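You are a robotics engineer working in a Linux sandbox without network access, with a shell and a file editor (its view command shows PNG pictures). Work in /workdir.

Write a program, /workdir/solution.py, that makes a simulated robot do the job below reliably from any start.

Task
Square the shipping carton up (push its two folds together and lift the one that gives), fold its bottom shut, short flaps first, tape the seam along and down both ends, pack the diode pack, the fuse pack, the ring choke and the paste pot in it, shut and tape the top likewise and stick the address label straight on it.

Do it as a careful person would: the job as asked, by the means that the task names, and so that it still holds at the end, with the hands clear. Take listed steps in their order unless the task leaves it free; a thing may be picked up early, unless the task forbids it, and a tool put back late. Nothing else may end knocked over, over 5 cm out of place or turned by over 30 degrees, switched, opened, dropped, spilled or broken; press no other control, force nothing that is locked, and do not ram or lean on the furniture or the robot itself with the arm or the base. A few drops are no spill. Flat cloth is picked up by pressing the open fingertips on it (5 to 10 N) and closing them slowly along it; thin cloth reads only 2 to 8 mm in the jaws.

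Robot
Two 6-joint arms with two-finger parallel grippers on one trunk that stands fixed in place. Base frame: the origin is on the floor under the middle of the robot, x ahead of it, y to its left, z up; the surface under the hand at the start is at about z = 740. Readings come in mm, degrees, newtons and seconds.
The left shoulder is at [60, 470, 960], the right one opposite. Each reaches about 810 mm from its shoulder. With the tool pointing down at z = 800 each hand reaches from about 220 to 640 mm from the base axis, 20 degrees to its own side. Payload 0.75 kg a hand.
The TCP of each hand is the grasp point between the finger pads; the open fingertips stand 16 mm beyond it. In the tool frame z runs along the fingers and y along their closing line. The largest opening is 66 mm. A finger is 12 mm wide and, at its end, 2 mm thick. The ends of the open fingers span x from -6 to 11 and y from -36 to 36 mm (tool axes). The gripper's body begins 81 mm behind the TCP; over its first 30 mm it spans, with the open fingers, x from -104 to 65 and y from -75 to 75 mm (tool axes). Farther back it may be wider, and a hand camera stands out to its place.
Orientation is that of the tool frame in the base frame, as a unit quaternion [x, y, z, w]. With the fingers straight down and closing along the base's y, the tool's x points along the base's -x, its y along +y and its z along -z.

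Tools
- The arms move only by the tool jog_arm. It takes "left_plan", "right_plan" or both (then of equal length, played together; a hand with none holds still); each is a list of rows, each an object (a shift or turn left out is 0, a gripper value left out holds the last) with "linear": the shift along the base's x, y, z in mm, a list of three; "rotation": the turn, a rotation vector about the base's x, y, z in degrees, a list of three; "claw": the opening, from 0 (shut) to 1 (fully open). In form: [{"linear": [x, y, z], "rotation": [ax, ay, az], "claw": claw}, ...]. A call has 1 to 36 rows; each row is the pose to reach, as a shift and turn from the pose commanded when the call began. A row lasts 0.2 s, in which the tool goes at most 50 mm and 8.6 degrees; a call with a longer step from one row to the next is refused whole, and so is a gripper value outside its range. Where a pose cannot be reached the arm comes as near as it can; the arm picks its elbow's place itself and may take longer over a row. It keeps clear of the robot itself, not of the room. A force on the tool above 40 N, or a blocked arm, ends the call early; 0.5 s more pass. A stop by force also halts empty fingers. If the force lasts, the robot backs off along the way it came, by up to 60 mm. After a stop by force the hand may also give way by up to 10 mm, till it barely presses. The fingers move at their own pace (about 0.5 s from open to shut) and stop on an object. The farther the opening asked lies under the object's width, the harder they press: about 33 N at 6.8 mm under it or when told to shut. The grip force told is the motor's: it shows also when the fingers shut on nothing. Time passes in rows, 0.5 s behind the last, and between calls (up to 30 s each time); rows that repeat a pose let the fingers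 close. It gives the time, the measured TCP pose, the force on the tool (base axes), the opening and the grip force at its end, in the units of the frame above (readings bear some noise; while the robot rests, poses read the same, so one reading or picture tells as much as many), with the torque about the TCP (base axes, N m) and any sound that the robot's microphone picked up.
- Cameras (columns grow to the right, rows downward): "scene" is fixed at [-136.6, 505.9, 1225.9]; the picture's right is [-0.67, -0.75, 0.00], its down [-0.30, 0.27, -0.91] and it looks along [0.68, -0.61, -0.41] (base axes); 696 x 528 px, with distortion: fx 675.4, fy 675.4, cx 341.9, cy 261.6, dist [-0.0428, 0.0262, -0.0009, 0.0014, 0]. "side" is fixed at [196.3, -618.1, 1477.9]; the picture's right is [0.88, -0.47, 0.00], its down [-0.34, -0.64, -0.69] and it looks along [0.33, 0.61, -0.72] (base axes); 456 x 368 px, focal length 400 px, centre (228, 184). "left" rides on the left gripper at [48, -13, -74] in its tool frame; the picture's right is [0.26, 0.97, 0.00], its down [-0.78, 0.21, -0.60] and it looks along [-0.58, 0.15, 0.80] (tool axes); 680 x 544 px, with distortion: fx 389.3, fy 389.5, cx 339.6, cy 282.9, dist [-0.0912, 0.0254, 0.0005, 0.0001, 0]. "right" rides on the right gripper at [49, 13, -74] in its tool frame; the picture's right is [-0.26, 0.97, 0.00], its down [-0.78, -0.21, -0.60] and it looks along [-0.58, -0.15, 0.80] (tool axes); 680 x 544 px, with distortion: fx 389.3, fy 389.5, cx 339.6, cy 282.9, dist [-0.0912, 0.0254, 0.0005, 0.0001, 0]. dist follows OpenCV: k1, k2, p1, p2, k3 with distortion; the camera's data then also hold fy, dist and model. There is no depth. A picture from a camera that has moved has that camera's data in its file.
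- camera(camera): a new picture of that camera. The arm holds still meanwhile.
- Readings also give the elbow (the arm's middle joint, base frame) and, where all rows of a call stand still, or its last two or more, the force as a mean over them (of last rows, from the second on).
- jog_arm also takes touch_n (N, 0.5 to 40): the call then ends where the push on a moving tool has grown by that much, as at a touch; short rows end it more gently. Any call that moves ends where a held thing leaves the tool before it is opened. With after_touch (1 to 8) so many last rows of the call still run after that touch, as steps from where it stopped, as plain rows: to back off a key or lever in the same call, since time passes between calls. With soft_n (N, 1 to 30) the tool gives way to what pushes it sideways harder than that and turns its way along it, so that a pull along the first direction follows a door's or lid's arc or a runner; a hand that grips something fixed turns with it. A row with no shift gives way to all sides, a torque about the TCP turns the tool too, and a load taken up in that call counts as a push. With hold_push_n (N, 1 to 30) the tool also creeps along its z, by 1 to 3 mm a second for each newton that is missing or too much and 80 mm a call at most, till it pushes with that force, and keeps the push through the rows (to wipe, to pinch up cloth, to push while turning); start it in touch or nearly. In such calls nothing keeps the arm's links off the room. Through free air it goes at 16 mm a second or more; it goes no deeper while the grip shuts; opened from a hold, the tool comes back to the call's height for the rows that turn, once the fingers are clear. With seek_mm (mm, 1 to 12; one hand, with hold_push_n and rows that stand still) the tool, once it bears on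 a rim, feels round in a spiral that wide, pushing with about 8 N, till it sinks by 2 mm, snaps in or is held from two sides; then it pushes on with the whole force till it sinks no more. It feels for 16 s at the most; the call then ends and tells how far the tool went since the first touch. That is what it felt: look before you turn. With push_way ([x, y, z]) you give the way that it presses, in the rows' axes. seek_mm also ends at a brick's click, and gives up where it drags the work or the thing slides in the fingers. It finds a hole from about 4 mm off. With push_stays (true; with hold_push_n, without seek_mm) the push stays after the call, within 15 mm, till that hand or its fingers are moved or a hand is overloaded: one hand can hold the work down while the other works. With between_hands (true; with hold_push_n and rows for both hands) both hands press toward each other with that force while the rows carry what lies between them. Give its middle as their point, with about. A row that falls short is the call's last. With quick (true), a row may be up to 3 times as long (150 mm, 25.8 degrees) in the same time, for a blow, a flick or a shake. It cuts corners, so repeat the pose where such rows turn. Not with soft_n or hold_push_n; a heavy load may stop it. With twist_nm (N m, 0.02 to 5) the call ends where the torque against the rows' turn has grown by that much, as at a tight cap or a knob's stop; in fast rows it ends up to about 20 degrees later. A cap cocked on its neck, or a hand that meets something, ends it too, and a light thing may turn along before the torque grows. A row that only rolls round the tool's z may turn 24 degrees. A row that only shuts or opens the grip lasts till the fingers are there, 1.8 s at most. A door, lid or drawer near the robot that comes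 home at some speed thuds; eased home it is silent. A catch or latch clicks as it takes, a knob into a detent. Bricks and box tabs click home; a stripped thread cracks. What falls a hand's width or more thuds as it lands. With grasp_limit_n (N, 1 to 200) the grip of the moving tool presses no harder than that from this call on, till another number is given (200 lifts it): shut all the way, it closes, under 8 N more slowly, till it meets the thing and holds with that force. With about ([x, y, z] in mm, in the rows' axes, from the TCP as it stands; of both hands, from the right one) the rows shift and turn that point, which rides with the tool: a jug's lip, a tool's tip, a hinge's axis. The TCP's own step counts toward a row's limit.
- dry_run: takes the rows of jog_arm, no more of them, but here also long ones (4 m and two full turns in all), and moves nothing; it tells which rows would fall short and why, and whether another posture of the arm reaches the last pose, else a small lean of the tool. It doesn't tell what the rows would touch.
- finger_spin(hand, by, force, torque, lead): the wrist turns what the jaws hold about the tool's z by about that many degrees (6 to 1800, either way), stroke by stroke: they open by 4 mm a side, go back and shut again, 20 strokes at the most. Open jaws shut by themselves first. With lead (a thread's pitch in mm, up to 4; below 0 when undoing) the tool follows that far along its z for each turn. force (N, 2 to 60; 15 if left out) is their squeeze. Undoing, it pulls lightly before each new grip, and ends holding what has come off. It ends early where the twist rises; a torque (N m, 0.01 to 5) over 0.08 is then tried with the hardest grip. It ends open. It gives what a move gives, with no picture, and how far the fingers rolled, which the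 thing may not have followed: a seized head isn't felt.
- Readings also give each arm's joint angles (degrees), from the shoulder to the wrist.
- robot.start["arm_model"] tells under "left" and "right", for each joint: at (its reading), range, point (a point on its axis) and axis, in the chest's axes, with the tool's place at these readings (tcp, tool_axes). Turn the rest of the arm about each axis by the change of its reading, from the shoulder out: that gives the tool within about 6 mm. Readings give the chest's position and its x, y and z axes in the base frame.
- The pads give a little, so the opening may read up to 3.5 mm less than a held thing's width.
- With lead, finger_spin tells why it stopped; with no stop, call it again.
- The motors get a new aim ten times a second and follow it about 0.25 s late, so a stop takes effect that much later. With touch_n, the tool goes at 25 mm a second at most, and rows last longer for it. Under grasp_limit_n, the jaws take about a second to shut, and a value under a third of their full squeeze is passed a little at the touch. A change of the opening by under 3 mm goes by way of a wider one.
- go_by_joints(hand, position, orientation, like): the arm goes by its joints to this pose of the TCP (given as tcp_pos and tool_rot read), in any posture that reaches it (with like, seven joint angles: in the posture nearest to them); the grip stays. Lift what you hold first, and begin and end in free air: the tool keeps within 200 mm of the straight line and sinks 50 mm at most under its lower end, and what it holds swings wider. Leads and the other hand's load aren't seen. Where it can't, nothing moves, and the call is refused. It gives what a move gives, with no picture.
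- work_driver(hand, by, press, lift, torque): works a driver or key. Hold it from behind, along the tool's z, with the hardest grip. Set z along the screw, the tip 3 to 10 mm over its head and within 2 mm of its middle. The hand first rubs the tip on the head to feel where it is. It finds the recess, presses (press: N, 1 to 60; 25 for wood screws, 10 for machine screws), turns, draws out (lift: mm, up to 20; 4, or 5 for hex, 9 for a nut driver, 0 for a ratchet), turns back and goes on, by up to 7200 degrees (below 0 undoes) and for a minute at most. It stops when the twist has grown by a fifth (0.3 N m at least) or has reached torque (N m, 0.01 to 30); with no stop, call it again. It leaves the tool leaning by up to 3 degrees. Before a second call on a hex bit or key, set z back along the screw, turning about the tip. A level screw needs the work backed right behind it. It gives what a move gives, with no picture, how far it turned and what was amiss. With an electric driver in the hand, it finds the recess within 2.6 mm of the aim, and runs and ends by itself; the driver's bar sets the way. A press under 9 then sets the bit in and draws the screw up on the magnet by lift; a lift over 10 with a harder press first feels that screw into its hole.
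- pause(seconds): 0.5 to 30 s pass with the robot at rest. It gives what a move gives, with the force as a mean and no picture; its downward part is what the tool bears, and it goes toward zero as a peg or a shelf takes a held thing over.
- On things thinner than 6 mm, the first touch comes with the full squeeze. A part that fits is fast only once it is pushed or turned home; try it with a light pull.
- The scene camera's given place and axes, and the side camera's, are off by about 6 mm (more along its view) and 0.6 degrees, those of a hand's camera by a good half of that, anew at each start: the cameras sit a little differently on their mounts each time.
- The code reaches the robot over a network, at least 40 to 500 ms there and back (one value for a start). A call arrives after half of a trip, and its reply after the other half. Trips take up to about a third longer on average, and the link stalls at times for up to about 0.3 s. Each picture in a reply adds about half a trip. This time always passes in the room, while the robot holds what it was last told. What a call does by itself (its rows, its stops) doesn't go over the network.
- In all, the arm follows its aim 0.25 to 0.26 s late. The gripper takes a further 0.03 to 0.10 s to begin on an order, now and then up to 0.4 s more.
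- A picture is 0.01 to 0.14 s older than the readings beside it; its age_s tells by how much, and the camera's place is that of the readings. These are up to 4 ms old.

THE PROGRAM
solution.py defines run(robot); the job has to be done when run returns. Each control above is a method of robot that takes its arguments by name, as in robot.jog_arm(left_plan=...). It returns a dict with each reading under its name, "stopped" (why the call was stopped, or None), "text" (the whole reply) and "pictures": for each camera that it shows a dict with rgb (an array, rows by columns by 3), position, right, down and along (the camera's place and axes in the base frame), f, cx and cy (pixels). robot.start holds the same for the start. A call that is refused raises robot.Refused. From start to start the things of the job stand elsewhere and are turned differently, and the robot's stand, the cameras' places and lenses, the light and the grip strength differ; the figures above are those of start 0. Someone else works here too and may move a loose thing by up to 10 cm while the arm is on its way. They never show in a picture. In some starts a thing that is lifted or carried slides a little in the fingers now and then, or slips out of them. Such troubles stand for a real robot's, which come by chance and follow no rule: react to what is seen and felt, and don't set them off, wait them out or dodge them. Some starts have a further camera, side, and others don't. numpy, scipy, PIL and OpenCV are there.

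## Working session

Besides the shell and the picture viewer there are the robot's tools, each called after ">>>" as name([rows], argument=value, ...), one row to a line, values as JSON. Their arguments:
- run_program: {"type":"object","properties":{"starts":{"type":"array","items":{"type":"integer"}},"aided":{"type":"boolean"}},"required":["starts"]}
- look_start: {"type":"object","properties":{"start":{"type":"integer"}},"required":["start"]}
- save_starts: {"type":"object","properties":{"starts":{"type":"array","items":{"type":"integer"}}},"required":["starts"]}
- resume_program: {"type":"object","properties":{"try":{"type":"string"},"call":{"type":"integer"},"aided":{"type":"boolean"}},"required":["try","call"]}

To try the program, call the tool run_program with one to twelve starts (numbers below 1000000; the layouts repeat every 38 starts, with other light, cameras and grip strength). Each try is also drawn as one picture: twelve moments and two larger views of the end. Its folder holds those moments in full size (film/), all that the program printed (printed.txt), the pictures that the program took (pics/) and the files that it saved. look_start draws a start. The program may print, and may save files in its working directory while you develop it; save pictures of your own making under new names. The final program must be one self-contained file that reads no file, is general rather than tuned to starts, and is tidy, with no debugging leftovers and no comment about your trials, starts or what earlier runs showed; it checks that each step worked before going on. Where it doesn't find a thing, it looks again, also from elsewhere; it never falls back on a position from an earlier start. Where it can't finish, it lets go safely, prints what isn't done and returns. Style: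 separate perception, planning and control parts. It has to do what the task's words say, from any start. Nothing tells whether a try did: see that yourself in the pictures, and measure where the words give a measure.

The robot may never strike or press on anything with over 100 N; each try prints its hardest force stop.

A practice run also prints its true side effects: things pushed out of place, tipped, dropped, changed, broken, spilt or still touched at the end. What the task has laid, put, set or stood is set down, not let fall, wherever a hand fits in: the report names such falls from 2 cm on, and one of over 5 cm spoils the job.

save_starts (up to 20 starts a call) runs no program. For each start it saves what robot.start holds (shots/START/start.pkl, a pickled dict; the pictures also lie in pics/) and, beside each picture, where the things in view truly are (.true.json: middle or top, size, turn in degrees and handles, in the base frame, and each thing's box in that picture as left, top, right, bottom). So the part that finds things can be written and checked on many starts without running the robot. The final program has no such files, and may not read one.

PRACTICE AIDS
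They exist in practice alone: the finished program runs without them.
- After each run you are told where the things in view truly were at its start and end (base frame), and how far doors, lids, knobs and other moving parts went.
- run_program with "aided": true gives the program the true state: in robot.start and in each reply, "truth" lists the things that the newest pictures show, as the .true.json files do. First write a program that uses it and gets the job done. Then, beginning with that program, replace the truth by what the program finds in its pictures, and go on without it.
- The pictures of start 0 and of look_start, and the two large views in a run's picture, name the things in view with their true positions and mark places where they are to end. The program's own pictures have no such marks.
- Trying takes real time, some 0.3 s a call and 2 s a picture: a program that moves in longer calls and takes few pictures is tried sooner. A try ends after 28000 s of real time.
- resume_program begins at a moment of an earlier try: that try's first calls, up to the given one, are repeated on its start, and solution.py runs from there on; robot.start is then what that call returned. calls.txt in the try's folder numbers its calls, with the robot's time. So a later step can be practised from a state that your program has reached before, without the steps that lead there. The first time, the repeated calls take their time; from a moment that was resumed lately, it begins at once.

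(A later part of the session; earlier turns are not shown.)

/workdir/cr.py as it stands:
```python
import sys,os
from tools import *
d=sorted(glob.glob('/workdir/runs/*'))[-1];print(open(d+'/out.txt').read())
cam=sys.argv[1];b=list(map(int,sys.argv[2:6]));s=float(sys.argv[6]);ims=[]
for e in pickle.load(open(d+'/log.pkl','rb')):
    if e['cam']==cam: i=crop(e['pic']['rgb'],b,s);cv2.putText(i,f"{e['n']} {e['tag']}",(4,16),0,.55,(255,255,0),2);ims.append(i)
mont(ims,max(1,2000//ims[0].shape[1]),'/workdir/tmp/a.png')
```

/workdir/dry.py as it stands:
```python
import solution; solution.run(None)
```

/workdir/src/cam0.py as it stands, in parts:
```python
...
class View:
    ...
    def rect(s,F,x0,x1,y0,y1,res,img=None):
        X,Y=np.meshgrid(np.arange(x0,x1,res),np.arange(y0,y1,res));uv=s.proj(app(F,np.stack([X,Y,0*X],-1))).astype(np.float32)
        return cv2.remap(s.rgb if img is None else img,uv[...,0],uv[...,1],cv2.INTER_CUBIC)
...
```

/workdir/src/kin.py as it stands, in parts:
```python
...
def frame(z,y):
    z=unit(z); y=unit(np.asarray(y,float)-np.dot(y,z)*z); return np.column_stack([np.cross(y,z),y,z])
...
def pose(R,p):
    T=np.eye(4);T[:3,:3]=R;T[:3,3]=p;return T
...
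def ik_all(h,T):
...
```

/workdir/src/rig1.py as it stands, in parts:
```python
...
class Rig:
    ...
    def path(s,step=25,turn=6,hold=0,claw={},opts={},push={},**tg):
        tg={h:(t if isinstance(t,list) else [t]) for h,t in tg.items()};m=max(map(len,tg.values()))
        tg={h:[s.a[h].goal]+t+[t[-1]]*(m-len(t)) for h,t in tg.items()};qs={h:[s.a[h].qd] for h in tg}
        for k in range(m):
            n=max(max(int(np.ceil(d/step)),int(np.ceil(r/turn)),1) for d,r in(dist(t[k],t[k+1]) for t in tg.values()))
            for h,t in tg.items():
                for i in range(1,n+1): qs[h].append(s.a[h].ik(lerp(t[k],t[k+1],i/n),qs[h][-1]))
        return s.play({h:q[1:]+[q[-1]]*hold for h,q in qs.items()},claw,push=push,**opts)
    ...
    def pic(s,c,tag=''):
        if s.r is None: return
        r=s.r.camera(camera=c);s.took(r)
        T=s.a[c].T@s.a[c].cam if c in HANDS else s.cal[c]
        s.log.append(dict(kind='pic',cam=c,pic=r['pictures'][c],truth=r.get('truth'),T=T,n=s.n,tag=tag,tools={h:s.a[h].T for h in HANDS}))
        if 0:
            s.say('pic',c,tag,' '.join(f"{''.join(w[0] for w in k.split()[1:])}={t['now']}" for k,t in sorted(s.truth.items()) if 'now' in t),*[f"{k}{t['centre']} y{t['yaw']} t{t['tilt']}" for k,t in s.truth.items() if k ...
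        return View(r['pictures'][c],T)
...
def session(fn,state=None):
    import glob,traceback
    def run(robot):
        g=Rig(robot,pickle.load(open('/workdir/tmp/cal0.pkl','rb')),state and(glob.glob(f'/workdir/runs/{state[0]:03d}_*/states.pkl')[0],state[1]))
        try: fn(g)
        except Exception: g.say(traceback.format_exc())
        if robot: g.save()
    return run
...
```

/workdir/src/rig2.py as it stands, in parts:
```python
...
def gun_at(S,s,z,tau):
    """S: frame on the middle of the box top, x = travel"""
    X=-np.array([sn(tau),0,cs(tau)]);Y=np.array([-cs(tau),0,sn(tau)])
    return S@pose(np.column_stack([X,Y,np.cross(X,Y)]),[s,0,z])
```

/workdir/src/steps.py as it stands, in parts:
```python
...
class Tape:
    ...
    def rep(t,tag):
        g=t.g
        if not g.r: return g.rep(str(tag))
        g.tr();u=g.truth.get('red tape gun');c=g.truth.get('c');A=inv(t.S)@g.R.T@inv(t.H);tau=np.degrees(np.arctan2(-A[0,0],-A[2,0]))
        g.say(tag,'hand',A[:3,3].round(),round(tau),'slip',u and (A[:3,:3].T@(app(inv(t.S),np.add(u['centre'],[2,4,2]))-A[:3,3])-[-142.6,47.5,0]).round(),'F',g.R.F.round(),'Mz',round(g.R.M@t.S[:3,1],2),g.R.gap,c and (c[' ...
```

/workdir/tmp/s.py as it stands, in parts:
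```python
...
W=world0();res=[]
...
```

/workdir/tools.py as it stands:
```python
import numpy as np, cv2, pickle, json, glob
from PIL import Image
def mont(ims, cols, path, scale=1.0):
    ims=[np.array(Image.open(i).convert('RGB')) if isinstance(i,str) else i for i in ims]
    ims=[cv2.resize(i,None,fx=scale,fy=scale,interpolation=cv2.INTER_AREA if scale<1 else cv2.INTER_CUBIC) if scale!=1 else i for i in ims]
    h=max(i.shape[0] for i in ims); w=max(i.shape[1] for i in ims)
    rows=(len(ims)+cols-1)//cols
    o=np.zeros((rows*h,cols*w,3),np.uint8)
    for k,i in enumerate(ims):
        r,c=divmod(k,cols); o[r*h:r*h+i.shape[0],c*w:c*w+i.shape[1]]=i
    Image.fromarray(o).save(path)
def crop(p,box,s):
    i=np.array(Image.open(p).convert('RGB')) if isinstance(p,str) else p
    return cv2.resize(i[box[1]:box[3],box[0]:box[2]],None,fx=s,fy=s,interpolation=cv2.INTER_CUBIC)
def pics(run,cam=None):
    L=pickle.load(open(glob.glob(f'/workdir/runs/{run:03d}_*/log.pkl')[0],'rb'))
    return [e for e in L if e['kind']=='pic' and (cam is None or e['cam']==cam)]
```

```bash
cd /workdir; cat > tmp/s2.py <<'E'
import sys,json,glob;sys.path.insert(0,'/workdir/src')
from steps import *
def Hb(b,flip,X=-192): return pose(frame([sn(b),0,-cs(b)],[0,flip,0]),[X,32,0])@pose(np.eye(3),[0,0,10])
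ts,te=4,50
way=[(-128,-38,ts),(-116,20,ts),(-60,13,(ts+4)/2),(0,13,10),(60,13,34),(110,13,te),(125,-42,te),(116,-42,33)]
for top in(907,838):
  for w in way: print(w,*[q.round() for q in ik_all('right',gun_at(pose(Rz(142),[435,-110,top]),*w)@Hb(43,-1))])
for k in range(38):
    T={}
    for f in glob.glob(f'shots/{k}/pics/*.true.json'):
        for t in json.load(open(f))['things']: T[t['name']]=t
    g=T.get('red tape gun');c=T.get('shipping carton')
    if g:
        G=pose(Rz(g['yaw']),g['centre'])@pose(np.eye(3),[142.6,-47.5,0])
        print(k,g['centre'],g['yaw'],c and c['yaw'],*[q.round() for q in ik_all('right',G@Hb(43,-1))])
E
python3 tmp/s2.py
```

```text
(-128, -38, 4) [ 23.  15.  83.  29.  41. -46.] [  23.   15.   83. -151.  -41.  134.]
(-116, 20, 4) [ 24.  13.  75.  23.  50. -38.] [  24.   13.   75. -157.  -50.  142.]
(-60, 13, 4.0) [ 31.   8.  83.  18.  45. -30.] [  31.    8.   83. -162.  -45.  150.]
(0, 13, 10) [ 44.   4.  89.  -2.  40. -11.] [ 44.   4.  89. 178. -40. 169.]
(60, 13, 34) [ 72.   9.  90. -52.  51.  28.] [  72.    9.   90.  128.  -51. -152.]
(110, 13, 50) [ 87.  22.  81. -67.  67.  35.] [  87.   22.   81.  113.  -67. -145.]
(125, -42, 50) [ 88.  26.  85. -70.  65.  44.] [  88.   26.   85.  110.  -65. -136.]
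(116, -42, 33) [ 79.  15.  92. -58.  51.  41.] [  79.   15.   92.  122.  -51. -139.]
(-128, -38, 4) [ 23.  18.  92.  38.  31. -57.] [  23.   18.   92. -142.  -31.  123.]
(-116, 20, 4) [ 24.  14.  87.  29.  38. -46.] [  24.   14.   87. -151.  -38.  134.]
(-60, 13, 4.0) [ 31.  10.  94.  24.  33. -38.] [  31.   10.   94. -156.  -33.  142.]
(0, 13, 10) [ 44.   6. 100.  -3.  27. -10.] [ 44.   6. 100. 177. -27. 170.]
(60, 13, 34) [ 72.  12.  99. -61.  44.  42.] [  72.   12.   99.  119.  -44. -138.]
(110, 13, 50) [ 87.  26.  88. -72.  63.  47.] [  87.   26.   88.  108.  -63. -133.]
(125, -42, 50) [ 88.  32.  89. -75.  62.  55.] [  88.   32.   89.  105.  -62. -125.]
(116, -42, 33) [ 79.  19.  98. -67.  46.  55.] [  79.   19.   98.  113.  -46. -125.]
```

```bash
cd /workdir; grep -l "gun" shots/*/pics/*.true.json | wc -l; grep -oh '"name": "[^"]*"' shots/*/pics/*.true.json | sort | uniq -c | sort -rn | head -40; cat > tmp/v.py <<'E'
import sys;sys.path.insert(0,'/workdir/src');sys.path.insert(0,'/workdir')
from cam0 import *
import tools
ims=[]
for k in range(38):
    s=pickle.load(open(f'shots/{k}/start.pkl','rb'));P=s['pictures']
    v=View(P['scene']);F=pose(np.array([[0,-1,0],[-1,0,0],[0,0,-1.]]),[0,0,755])
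    im=v.rect(F,-380,720,-820,-220,4);cv2.putText(im,str(k),(2,14),0,.5,(255,255,0),2)
    for y in range(-600,400,200): cv2.line(im,((380-y)//4,145),((380-y)//4,150),(255,255,0))
    ims.append(im)
tools.mont(ims,7,'tmp/a.png')
E
python3 tmp/v.py
```

```text
0
    152 "name": "shipping carton left bottom flap"
    152 "name": "shipping carton inside"
    152 "name": "shipping carton front bottom flap"
    152 "name": "shipping carton back wall"
    152 "name": "shipping carton back bottom flap"
    152 "name": "ring choke"
    152 "name": "paste pot"
    152 "name": "fuse pack"
    152 "name": "diode pack"
    152 "name": "address label"
    148 "name": "shipping carton"
    148 "name": "shipping carton left wall"
    140 "name": "shipping carton right bottom flap"
    132 "name": "label feeder"
    108 "name": "shipping carton left top flap"
     76 "name": "shipping carton front top flap"
     64 "name": "shipping carton right wall"
     56 "name": "goods tray"
     28 "name": "shipping carton back top flap"
      8 "name": "shipping carton right top flap"
```

View /workdir/tmp/a.png

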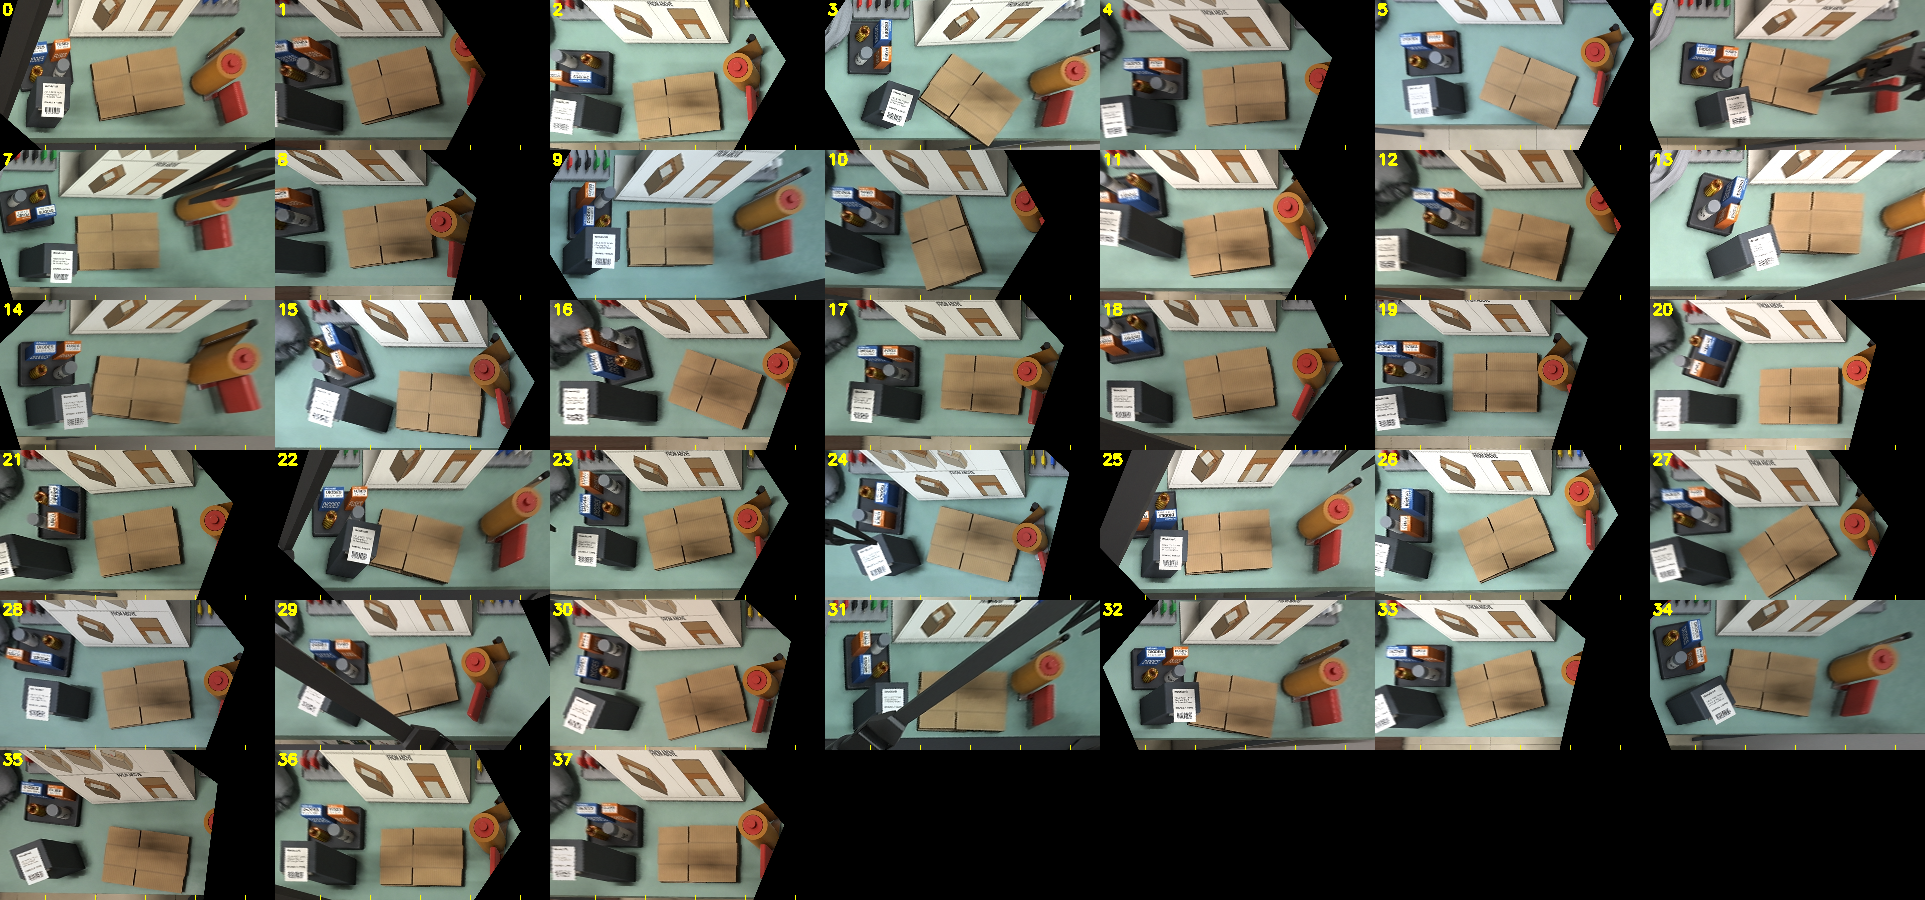

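```bash
cd /workdir
cat > solution.py <<'E'
import sys; sys.path.insert(0,'/workdir/src')
from steps import *
def job(g):
    t=Tape(g,(411,-124,-4));G=t.G;t.rep('')
    g.path(right=[G(115,15,68),G(128,8,66),G(128,-14,64)],step=4,push=dict(right=t.W(t.X*0,64)));t.rep('out');g.pic('scene')
    for f in(0,2,4,6):
        g.path(right=G(116,-14,64),step=3,hold=1,push=dict(right=t.W(-t.X*f,64)));t.rep(f)
    for z in(-24,-34,-44):
        g.path(right=G(116,z,64),step=3);t.rep(z)
    g.pic('scene')
    for a in(55,46,38,30,22):
        g.path(right=G(116,-44,a),turn=3,push=dict(right=t.W(-t.X*2,a)));t.rep(f'tau{a}');g.pic('scene')
        if g.r and 'snap' in g.last['text']: break
    g.path(right=G(150,-30,a),push=dict(right=t.W(t.X*0,a)));g.path(right=G(170,60,10));t.rep('away');g.pic('scene')
run=session(job,(42,224))
E
python3 dry.py | grep -E "near|WARN|rror|race"
```

```text
(no output)
```

>>> resume_program(try="042_start0", call=224, aided=true)

```text
start 0: the program ran to its end; ended at 558 s after 23 calls; force stops 0; side effects: parcel back bottom is still touched; parcel gun is still touched; picture: runs/043_start0/film.png
truly, at the start (base frame, mm): shipping carton middle [476.0, -103.0, 742.0], turned -80.0 degrees; diode pack middle [593.0, 246.0, 759.0], turned -83.0 degrees; shipping carton inside top [437.0, -110.0, 813.0], turned -80.0 degrees; fuse pack middle [604.0, 150.0, 760.0], turned -83.0 degrees; ring choke middle [517.0, 240.0, 756.0], turned -83.0 degrees; paste pot middle [528.0, 146.0, 760.0], turned -83.0 degrees; address label middle [344.0, 214.0, 815.0], turned -93.0 degrees; label feeder middle [370.0, 213.0, 777.0], turned -93.0 degrees; shipping carton left bottom flap middle [395.0, -87.0, 748.0], turned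 to 0.0 degrees (shut 90.0, open 0.0); shipping carton front bottom flap middle [396.0, -117.0, 742.0], turned to 0.0 degrees (shut 90.0, open 0.0); shipping carton left wall middle [471.0, -74.0, 748.0], turned to 2.0 degrees (shut 90.0, open 0.0); shipping carton back bottom flap middle [419.0, -255.0, 751.0], turned to 0.0 degrees (shut 90.0, open 0.0); goods tray middle [560.0, 200.0, 746.0], turned -83.0 degrees; shipping carton left top flap middle [548.0, -61.0, 748.0], turned to 0.0 degrees (shut 90.0, open 0.0); shipping carton right bottom flap middle [428.0, -284.0, 744.0], turned to -0.0 degrees (shut 90.0, open 0.0); shipping carton back wall middle [499.0, -241.0, 751.0], turned to 178.0 degrees (shut 90.0, open 0.0)
truly, at the end (base frame, mm): shipping carton middle [407.0, -195.0, 856.0], turned -3.0 degrees; diode pack middle [593.0, 246.0, 759.0], turned -83.0 degrees; shipping carton inside top [411.0, -124.0, 896.0], turned -3.0 degrees; fuse pack middle [604.0, 150.0, 760.0], turned -83.0 degrees; ring choke middle [517.0, 240.0, 756.0], turned -83.0 degrees; paste pot middle [528.0, 146.0, 760.0], turned -83.0 degrees; address label middle [344.0, 214.0, 815.0], turned -93.0 degrees; shipping carton back bottom flap middle [420.0, -88.0, 902.0], turned to 90.3 degrees (shut 90.0, open 0.0); shipping carton back wall middle [422.0, -53.0, 856.0], turned to 92.7 degrees (shut 90.0, open 0.0); red tape gun middle [265.0, -114.0, 1105.0], turned -6.0 degrees; shipping carton left bottom flap middle [348.0, -122.0, 898.0], turned to 89.9 degrees (shut 90.0, open 0.0); shipping carton right bottom flap middle [481.0, -126.0, 898.0], turned to 89.9 degrees (shut 90.0, open 0.0); shipping carton front bottom flap middle [409.0, -160.0, 902.0], turned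 to 90.2 degrees (shut 90.0, open 0.0); shipping carton left wall middle [313.0, -118.0, 856.0], turned to 87.3 degrees (shut 90.0, open 0.0); shipping carton back top flap middle [422.0, -52.0, 775.0], turned to -0.8 degrees (shut 90.0, open 0.0); shipping carton left top flap middle [313.0, -118.0, 779.0], turned to 0.0 degrees (shut 90.0, open 0.0)
truly, parts that move: shipping carton left bottom flap turns from 90 (shut) to 0 (open) degrees: 0 at the start, 0 to 90 on the way, 89.9 at the end; shipping carton front bottom flap turns from 90 (shut) to 0 (open) degrees: 0 at the start, 0 to 90.3 on the way, 90.2 at the end; shipping carton left wall turns from 90 (shut) to 0 (open) degrees: 2 at the start, 2 to 87.3 on the way, 87.3 at the end; shipping carton back bottom flap turns from 90 (shut) to 0 (open) degrees: 0 at the start, 0 to 90.3 on the way, 90.3 at the end; shipping carton left top flap turns from 90 (shut) to 0 (open) degrees: 0 at the start, 0 to 0 on the way, 0 at the end; shipping carton right bottom flap turns from 90 (shut) to 0 (open) degrees: -0 at the start, -0 to 90 on the way, 89.9 at the end; shipping carton back wall turns from 90 (shut) to 0 (open) degrees: 178 at the start, 92.7 to 178 on the way, 92.7 at the end; shipping carton back top flap turns from 90 (shut) to 0 (open) degrees: 1.2 at the start, -1.3 to 2 on the way, -0.8 at the end
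```

```bash
cd /workdir; python3 cr.py scene 380 190 520 330 2.5 | sed 's/ 90.*//' 
```

```text
224 [ 411.  -119.5  858. ]
224  hand [102.   2.   8.] 70 slip [7. 4. 1.] F [1. 2. 6.] Mz 0.45 21.6 ([404.0, -195.0, 856.0], -4.0)
225 out hand [127.   4. -18.] 64 slip [8. 3. 1.] F [-2.  1.  2.] Mz -0.39 21.7 ([404.0, -195.0, 856.0], -4.0)
227 0 hand [118.   0. -16.] 64 slip [8. 3. 1.] F [-4. -5. -0.] Mz -0.5 21.7 ([404.0, -195.0, 856.0], -4.0)
228 2 hand [116.   1. -17.] 64 slip [8. 3. 2.] F [-3. -3. -1.] Mz -0.66 21.7 ([404.0, -195.0, 856.0], -4.0)
229 4 hand [115.   0. -16.] 65 slip [8. 2. 3.] F [-7. -4.  1.] Mz -0.81 21.7 ([405.0, -195.0, 856.0], -4.0)
230 !! ['heard: rip']
230 6 hand [112.   2. -15.] 65 slip [8. 1. 3.] F [-4. -0. -2.] Mz -0.85 21.9 ([406.0, -195.0, 856.0], -4.0)
231 -24 hand [111.   4. -25.] 65 slip [ 8. -0.  3.] F [-4.  1.  4.] Mz -0.82 22.1 ([407.0, -195.0, 856.0], -3.0)
232 !! ['heard: rip']
232 -34 hand [110.   4. -34.] 66 slip [ 8. -0.  4.] F [-6.  3.  3.] Mz -0.86 22.1 ([407.0, -195.0, 856.0], -3.0)
233 -44 hand [110.   4. -43.] 66 slip [8. 0. 4.] F [-5.  3.  3.] Mz -0.87 22.1 ([407.0, -195.0, 856.0], -3.0)
235 tau55 hand [108.   4. -42.] 57 slip [ 8. -0.  4.] F [ -1.   1. -15.] Mz -0.43 22.1 ([407.0, -195.0, 856.0], -3.0)
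237 tau46 hand [106.   4. -40.] 48 slip [ 7. -1.  4.] F [ -1.   2. -14.] Mz -0.38 22.1 ([407.0, -195.0, 856.0], -3.0)
239 tau38 hand [107.   3. -42.] 40 slip [ 8. -1.  4.] F [ -0.   1. -13.] Mz -0.43 22.1 ([407.0, -195.0, 856.0], -3.0)
241 tau30 hand [110.   1. -45.] 32 slip [ 7. -1.  5.] F [-8. -4. -0.] Mz -0.4 22.1 ([407.0, -195.0, 856.0], -3.0)
243 tau22 hand [116.  -3. -44.] 24 slip [ 7. -1.  5.] F [-10.  -3.   2.] Mz -0.45 22.1 ([407.0, -195.0, 856.0], -3.0)
246 !! ['heard: snap']
246 away hand [166.  -0.  58.] 11 slip [ 8. -0.  2.] F [  1.   1. -10.] Mz -0.21 21.7 ([407.0, -195.0, 856.0], -3.0)
```

View /workdir/tmp/a.png

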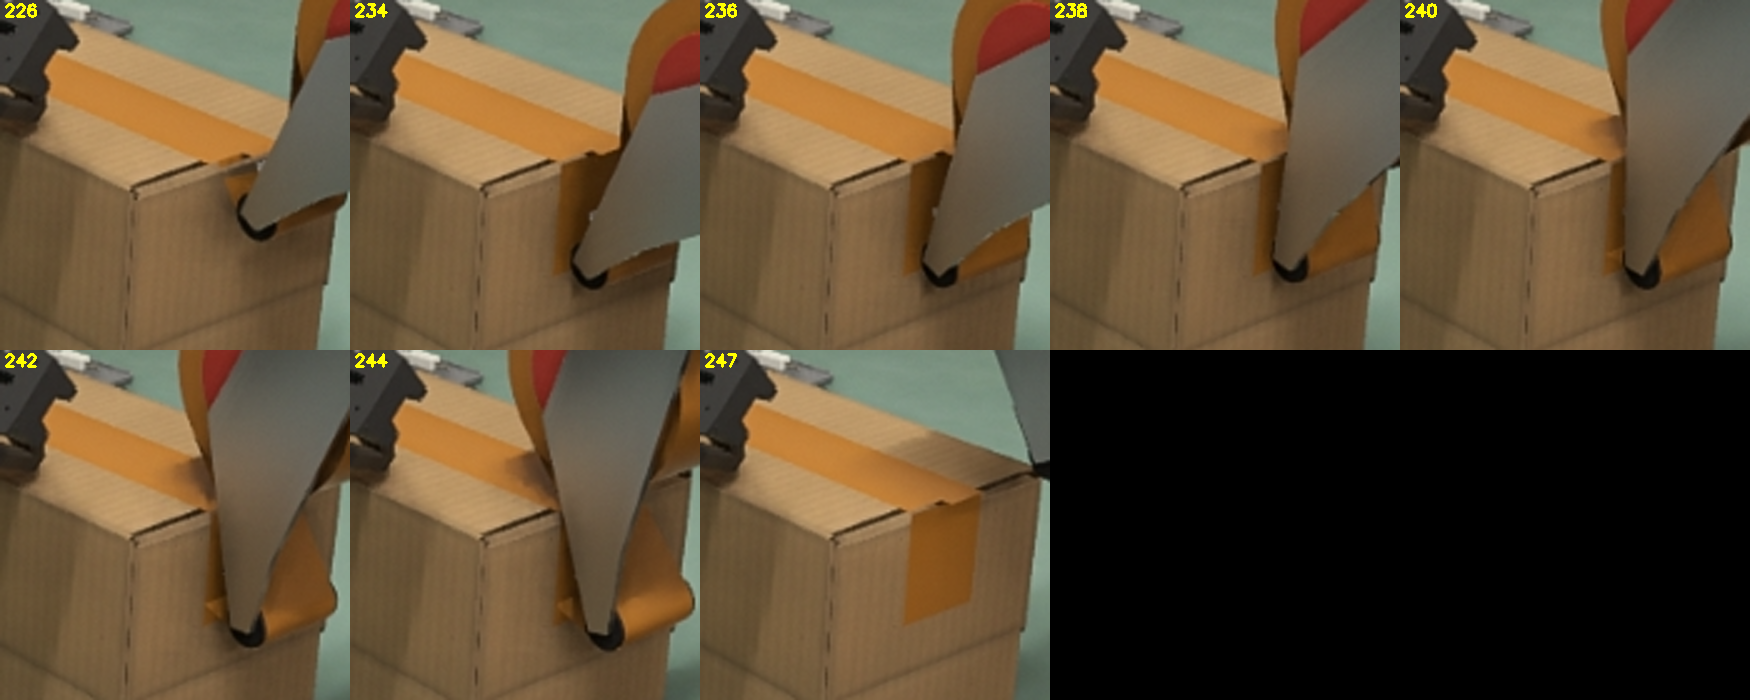

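```bash
cd /workdir; ls; wc -l src/*.py
```

```text
ba1.py
ba2.py
ba3.py
ba4.py
cr.py
dry.py
g1.py
g2.py
g3.py
g4.py
g5.py
g6.py
hull.py
pics
runs
shots
show.py
solution.py
src
start0
tmp
tools.py
   36 src/base0.py
   24 src/cam0.py
   49 src/kin.py
   37 src/rig0.py
  142 src/rig1.py
  118 src/rig2.py
   54 src/steps.py
   80 src/world.py
  540 total
```

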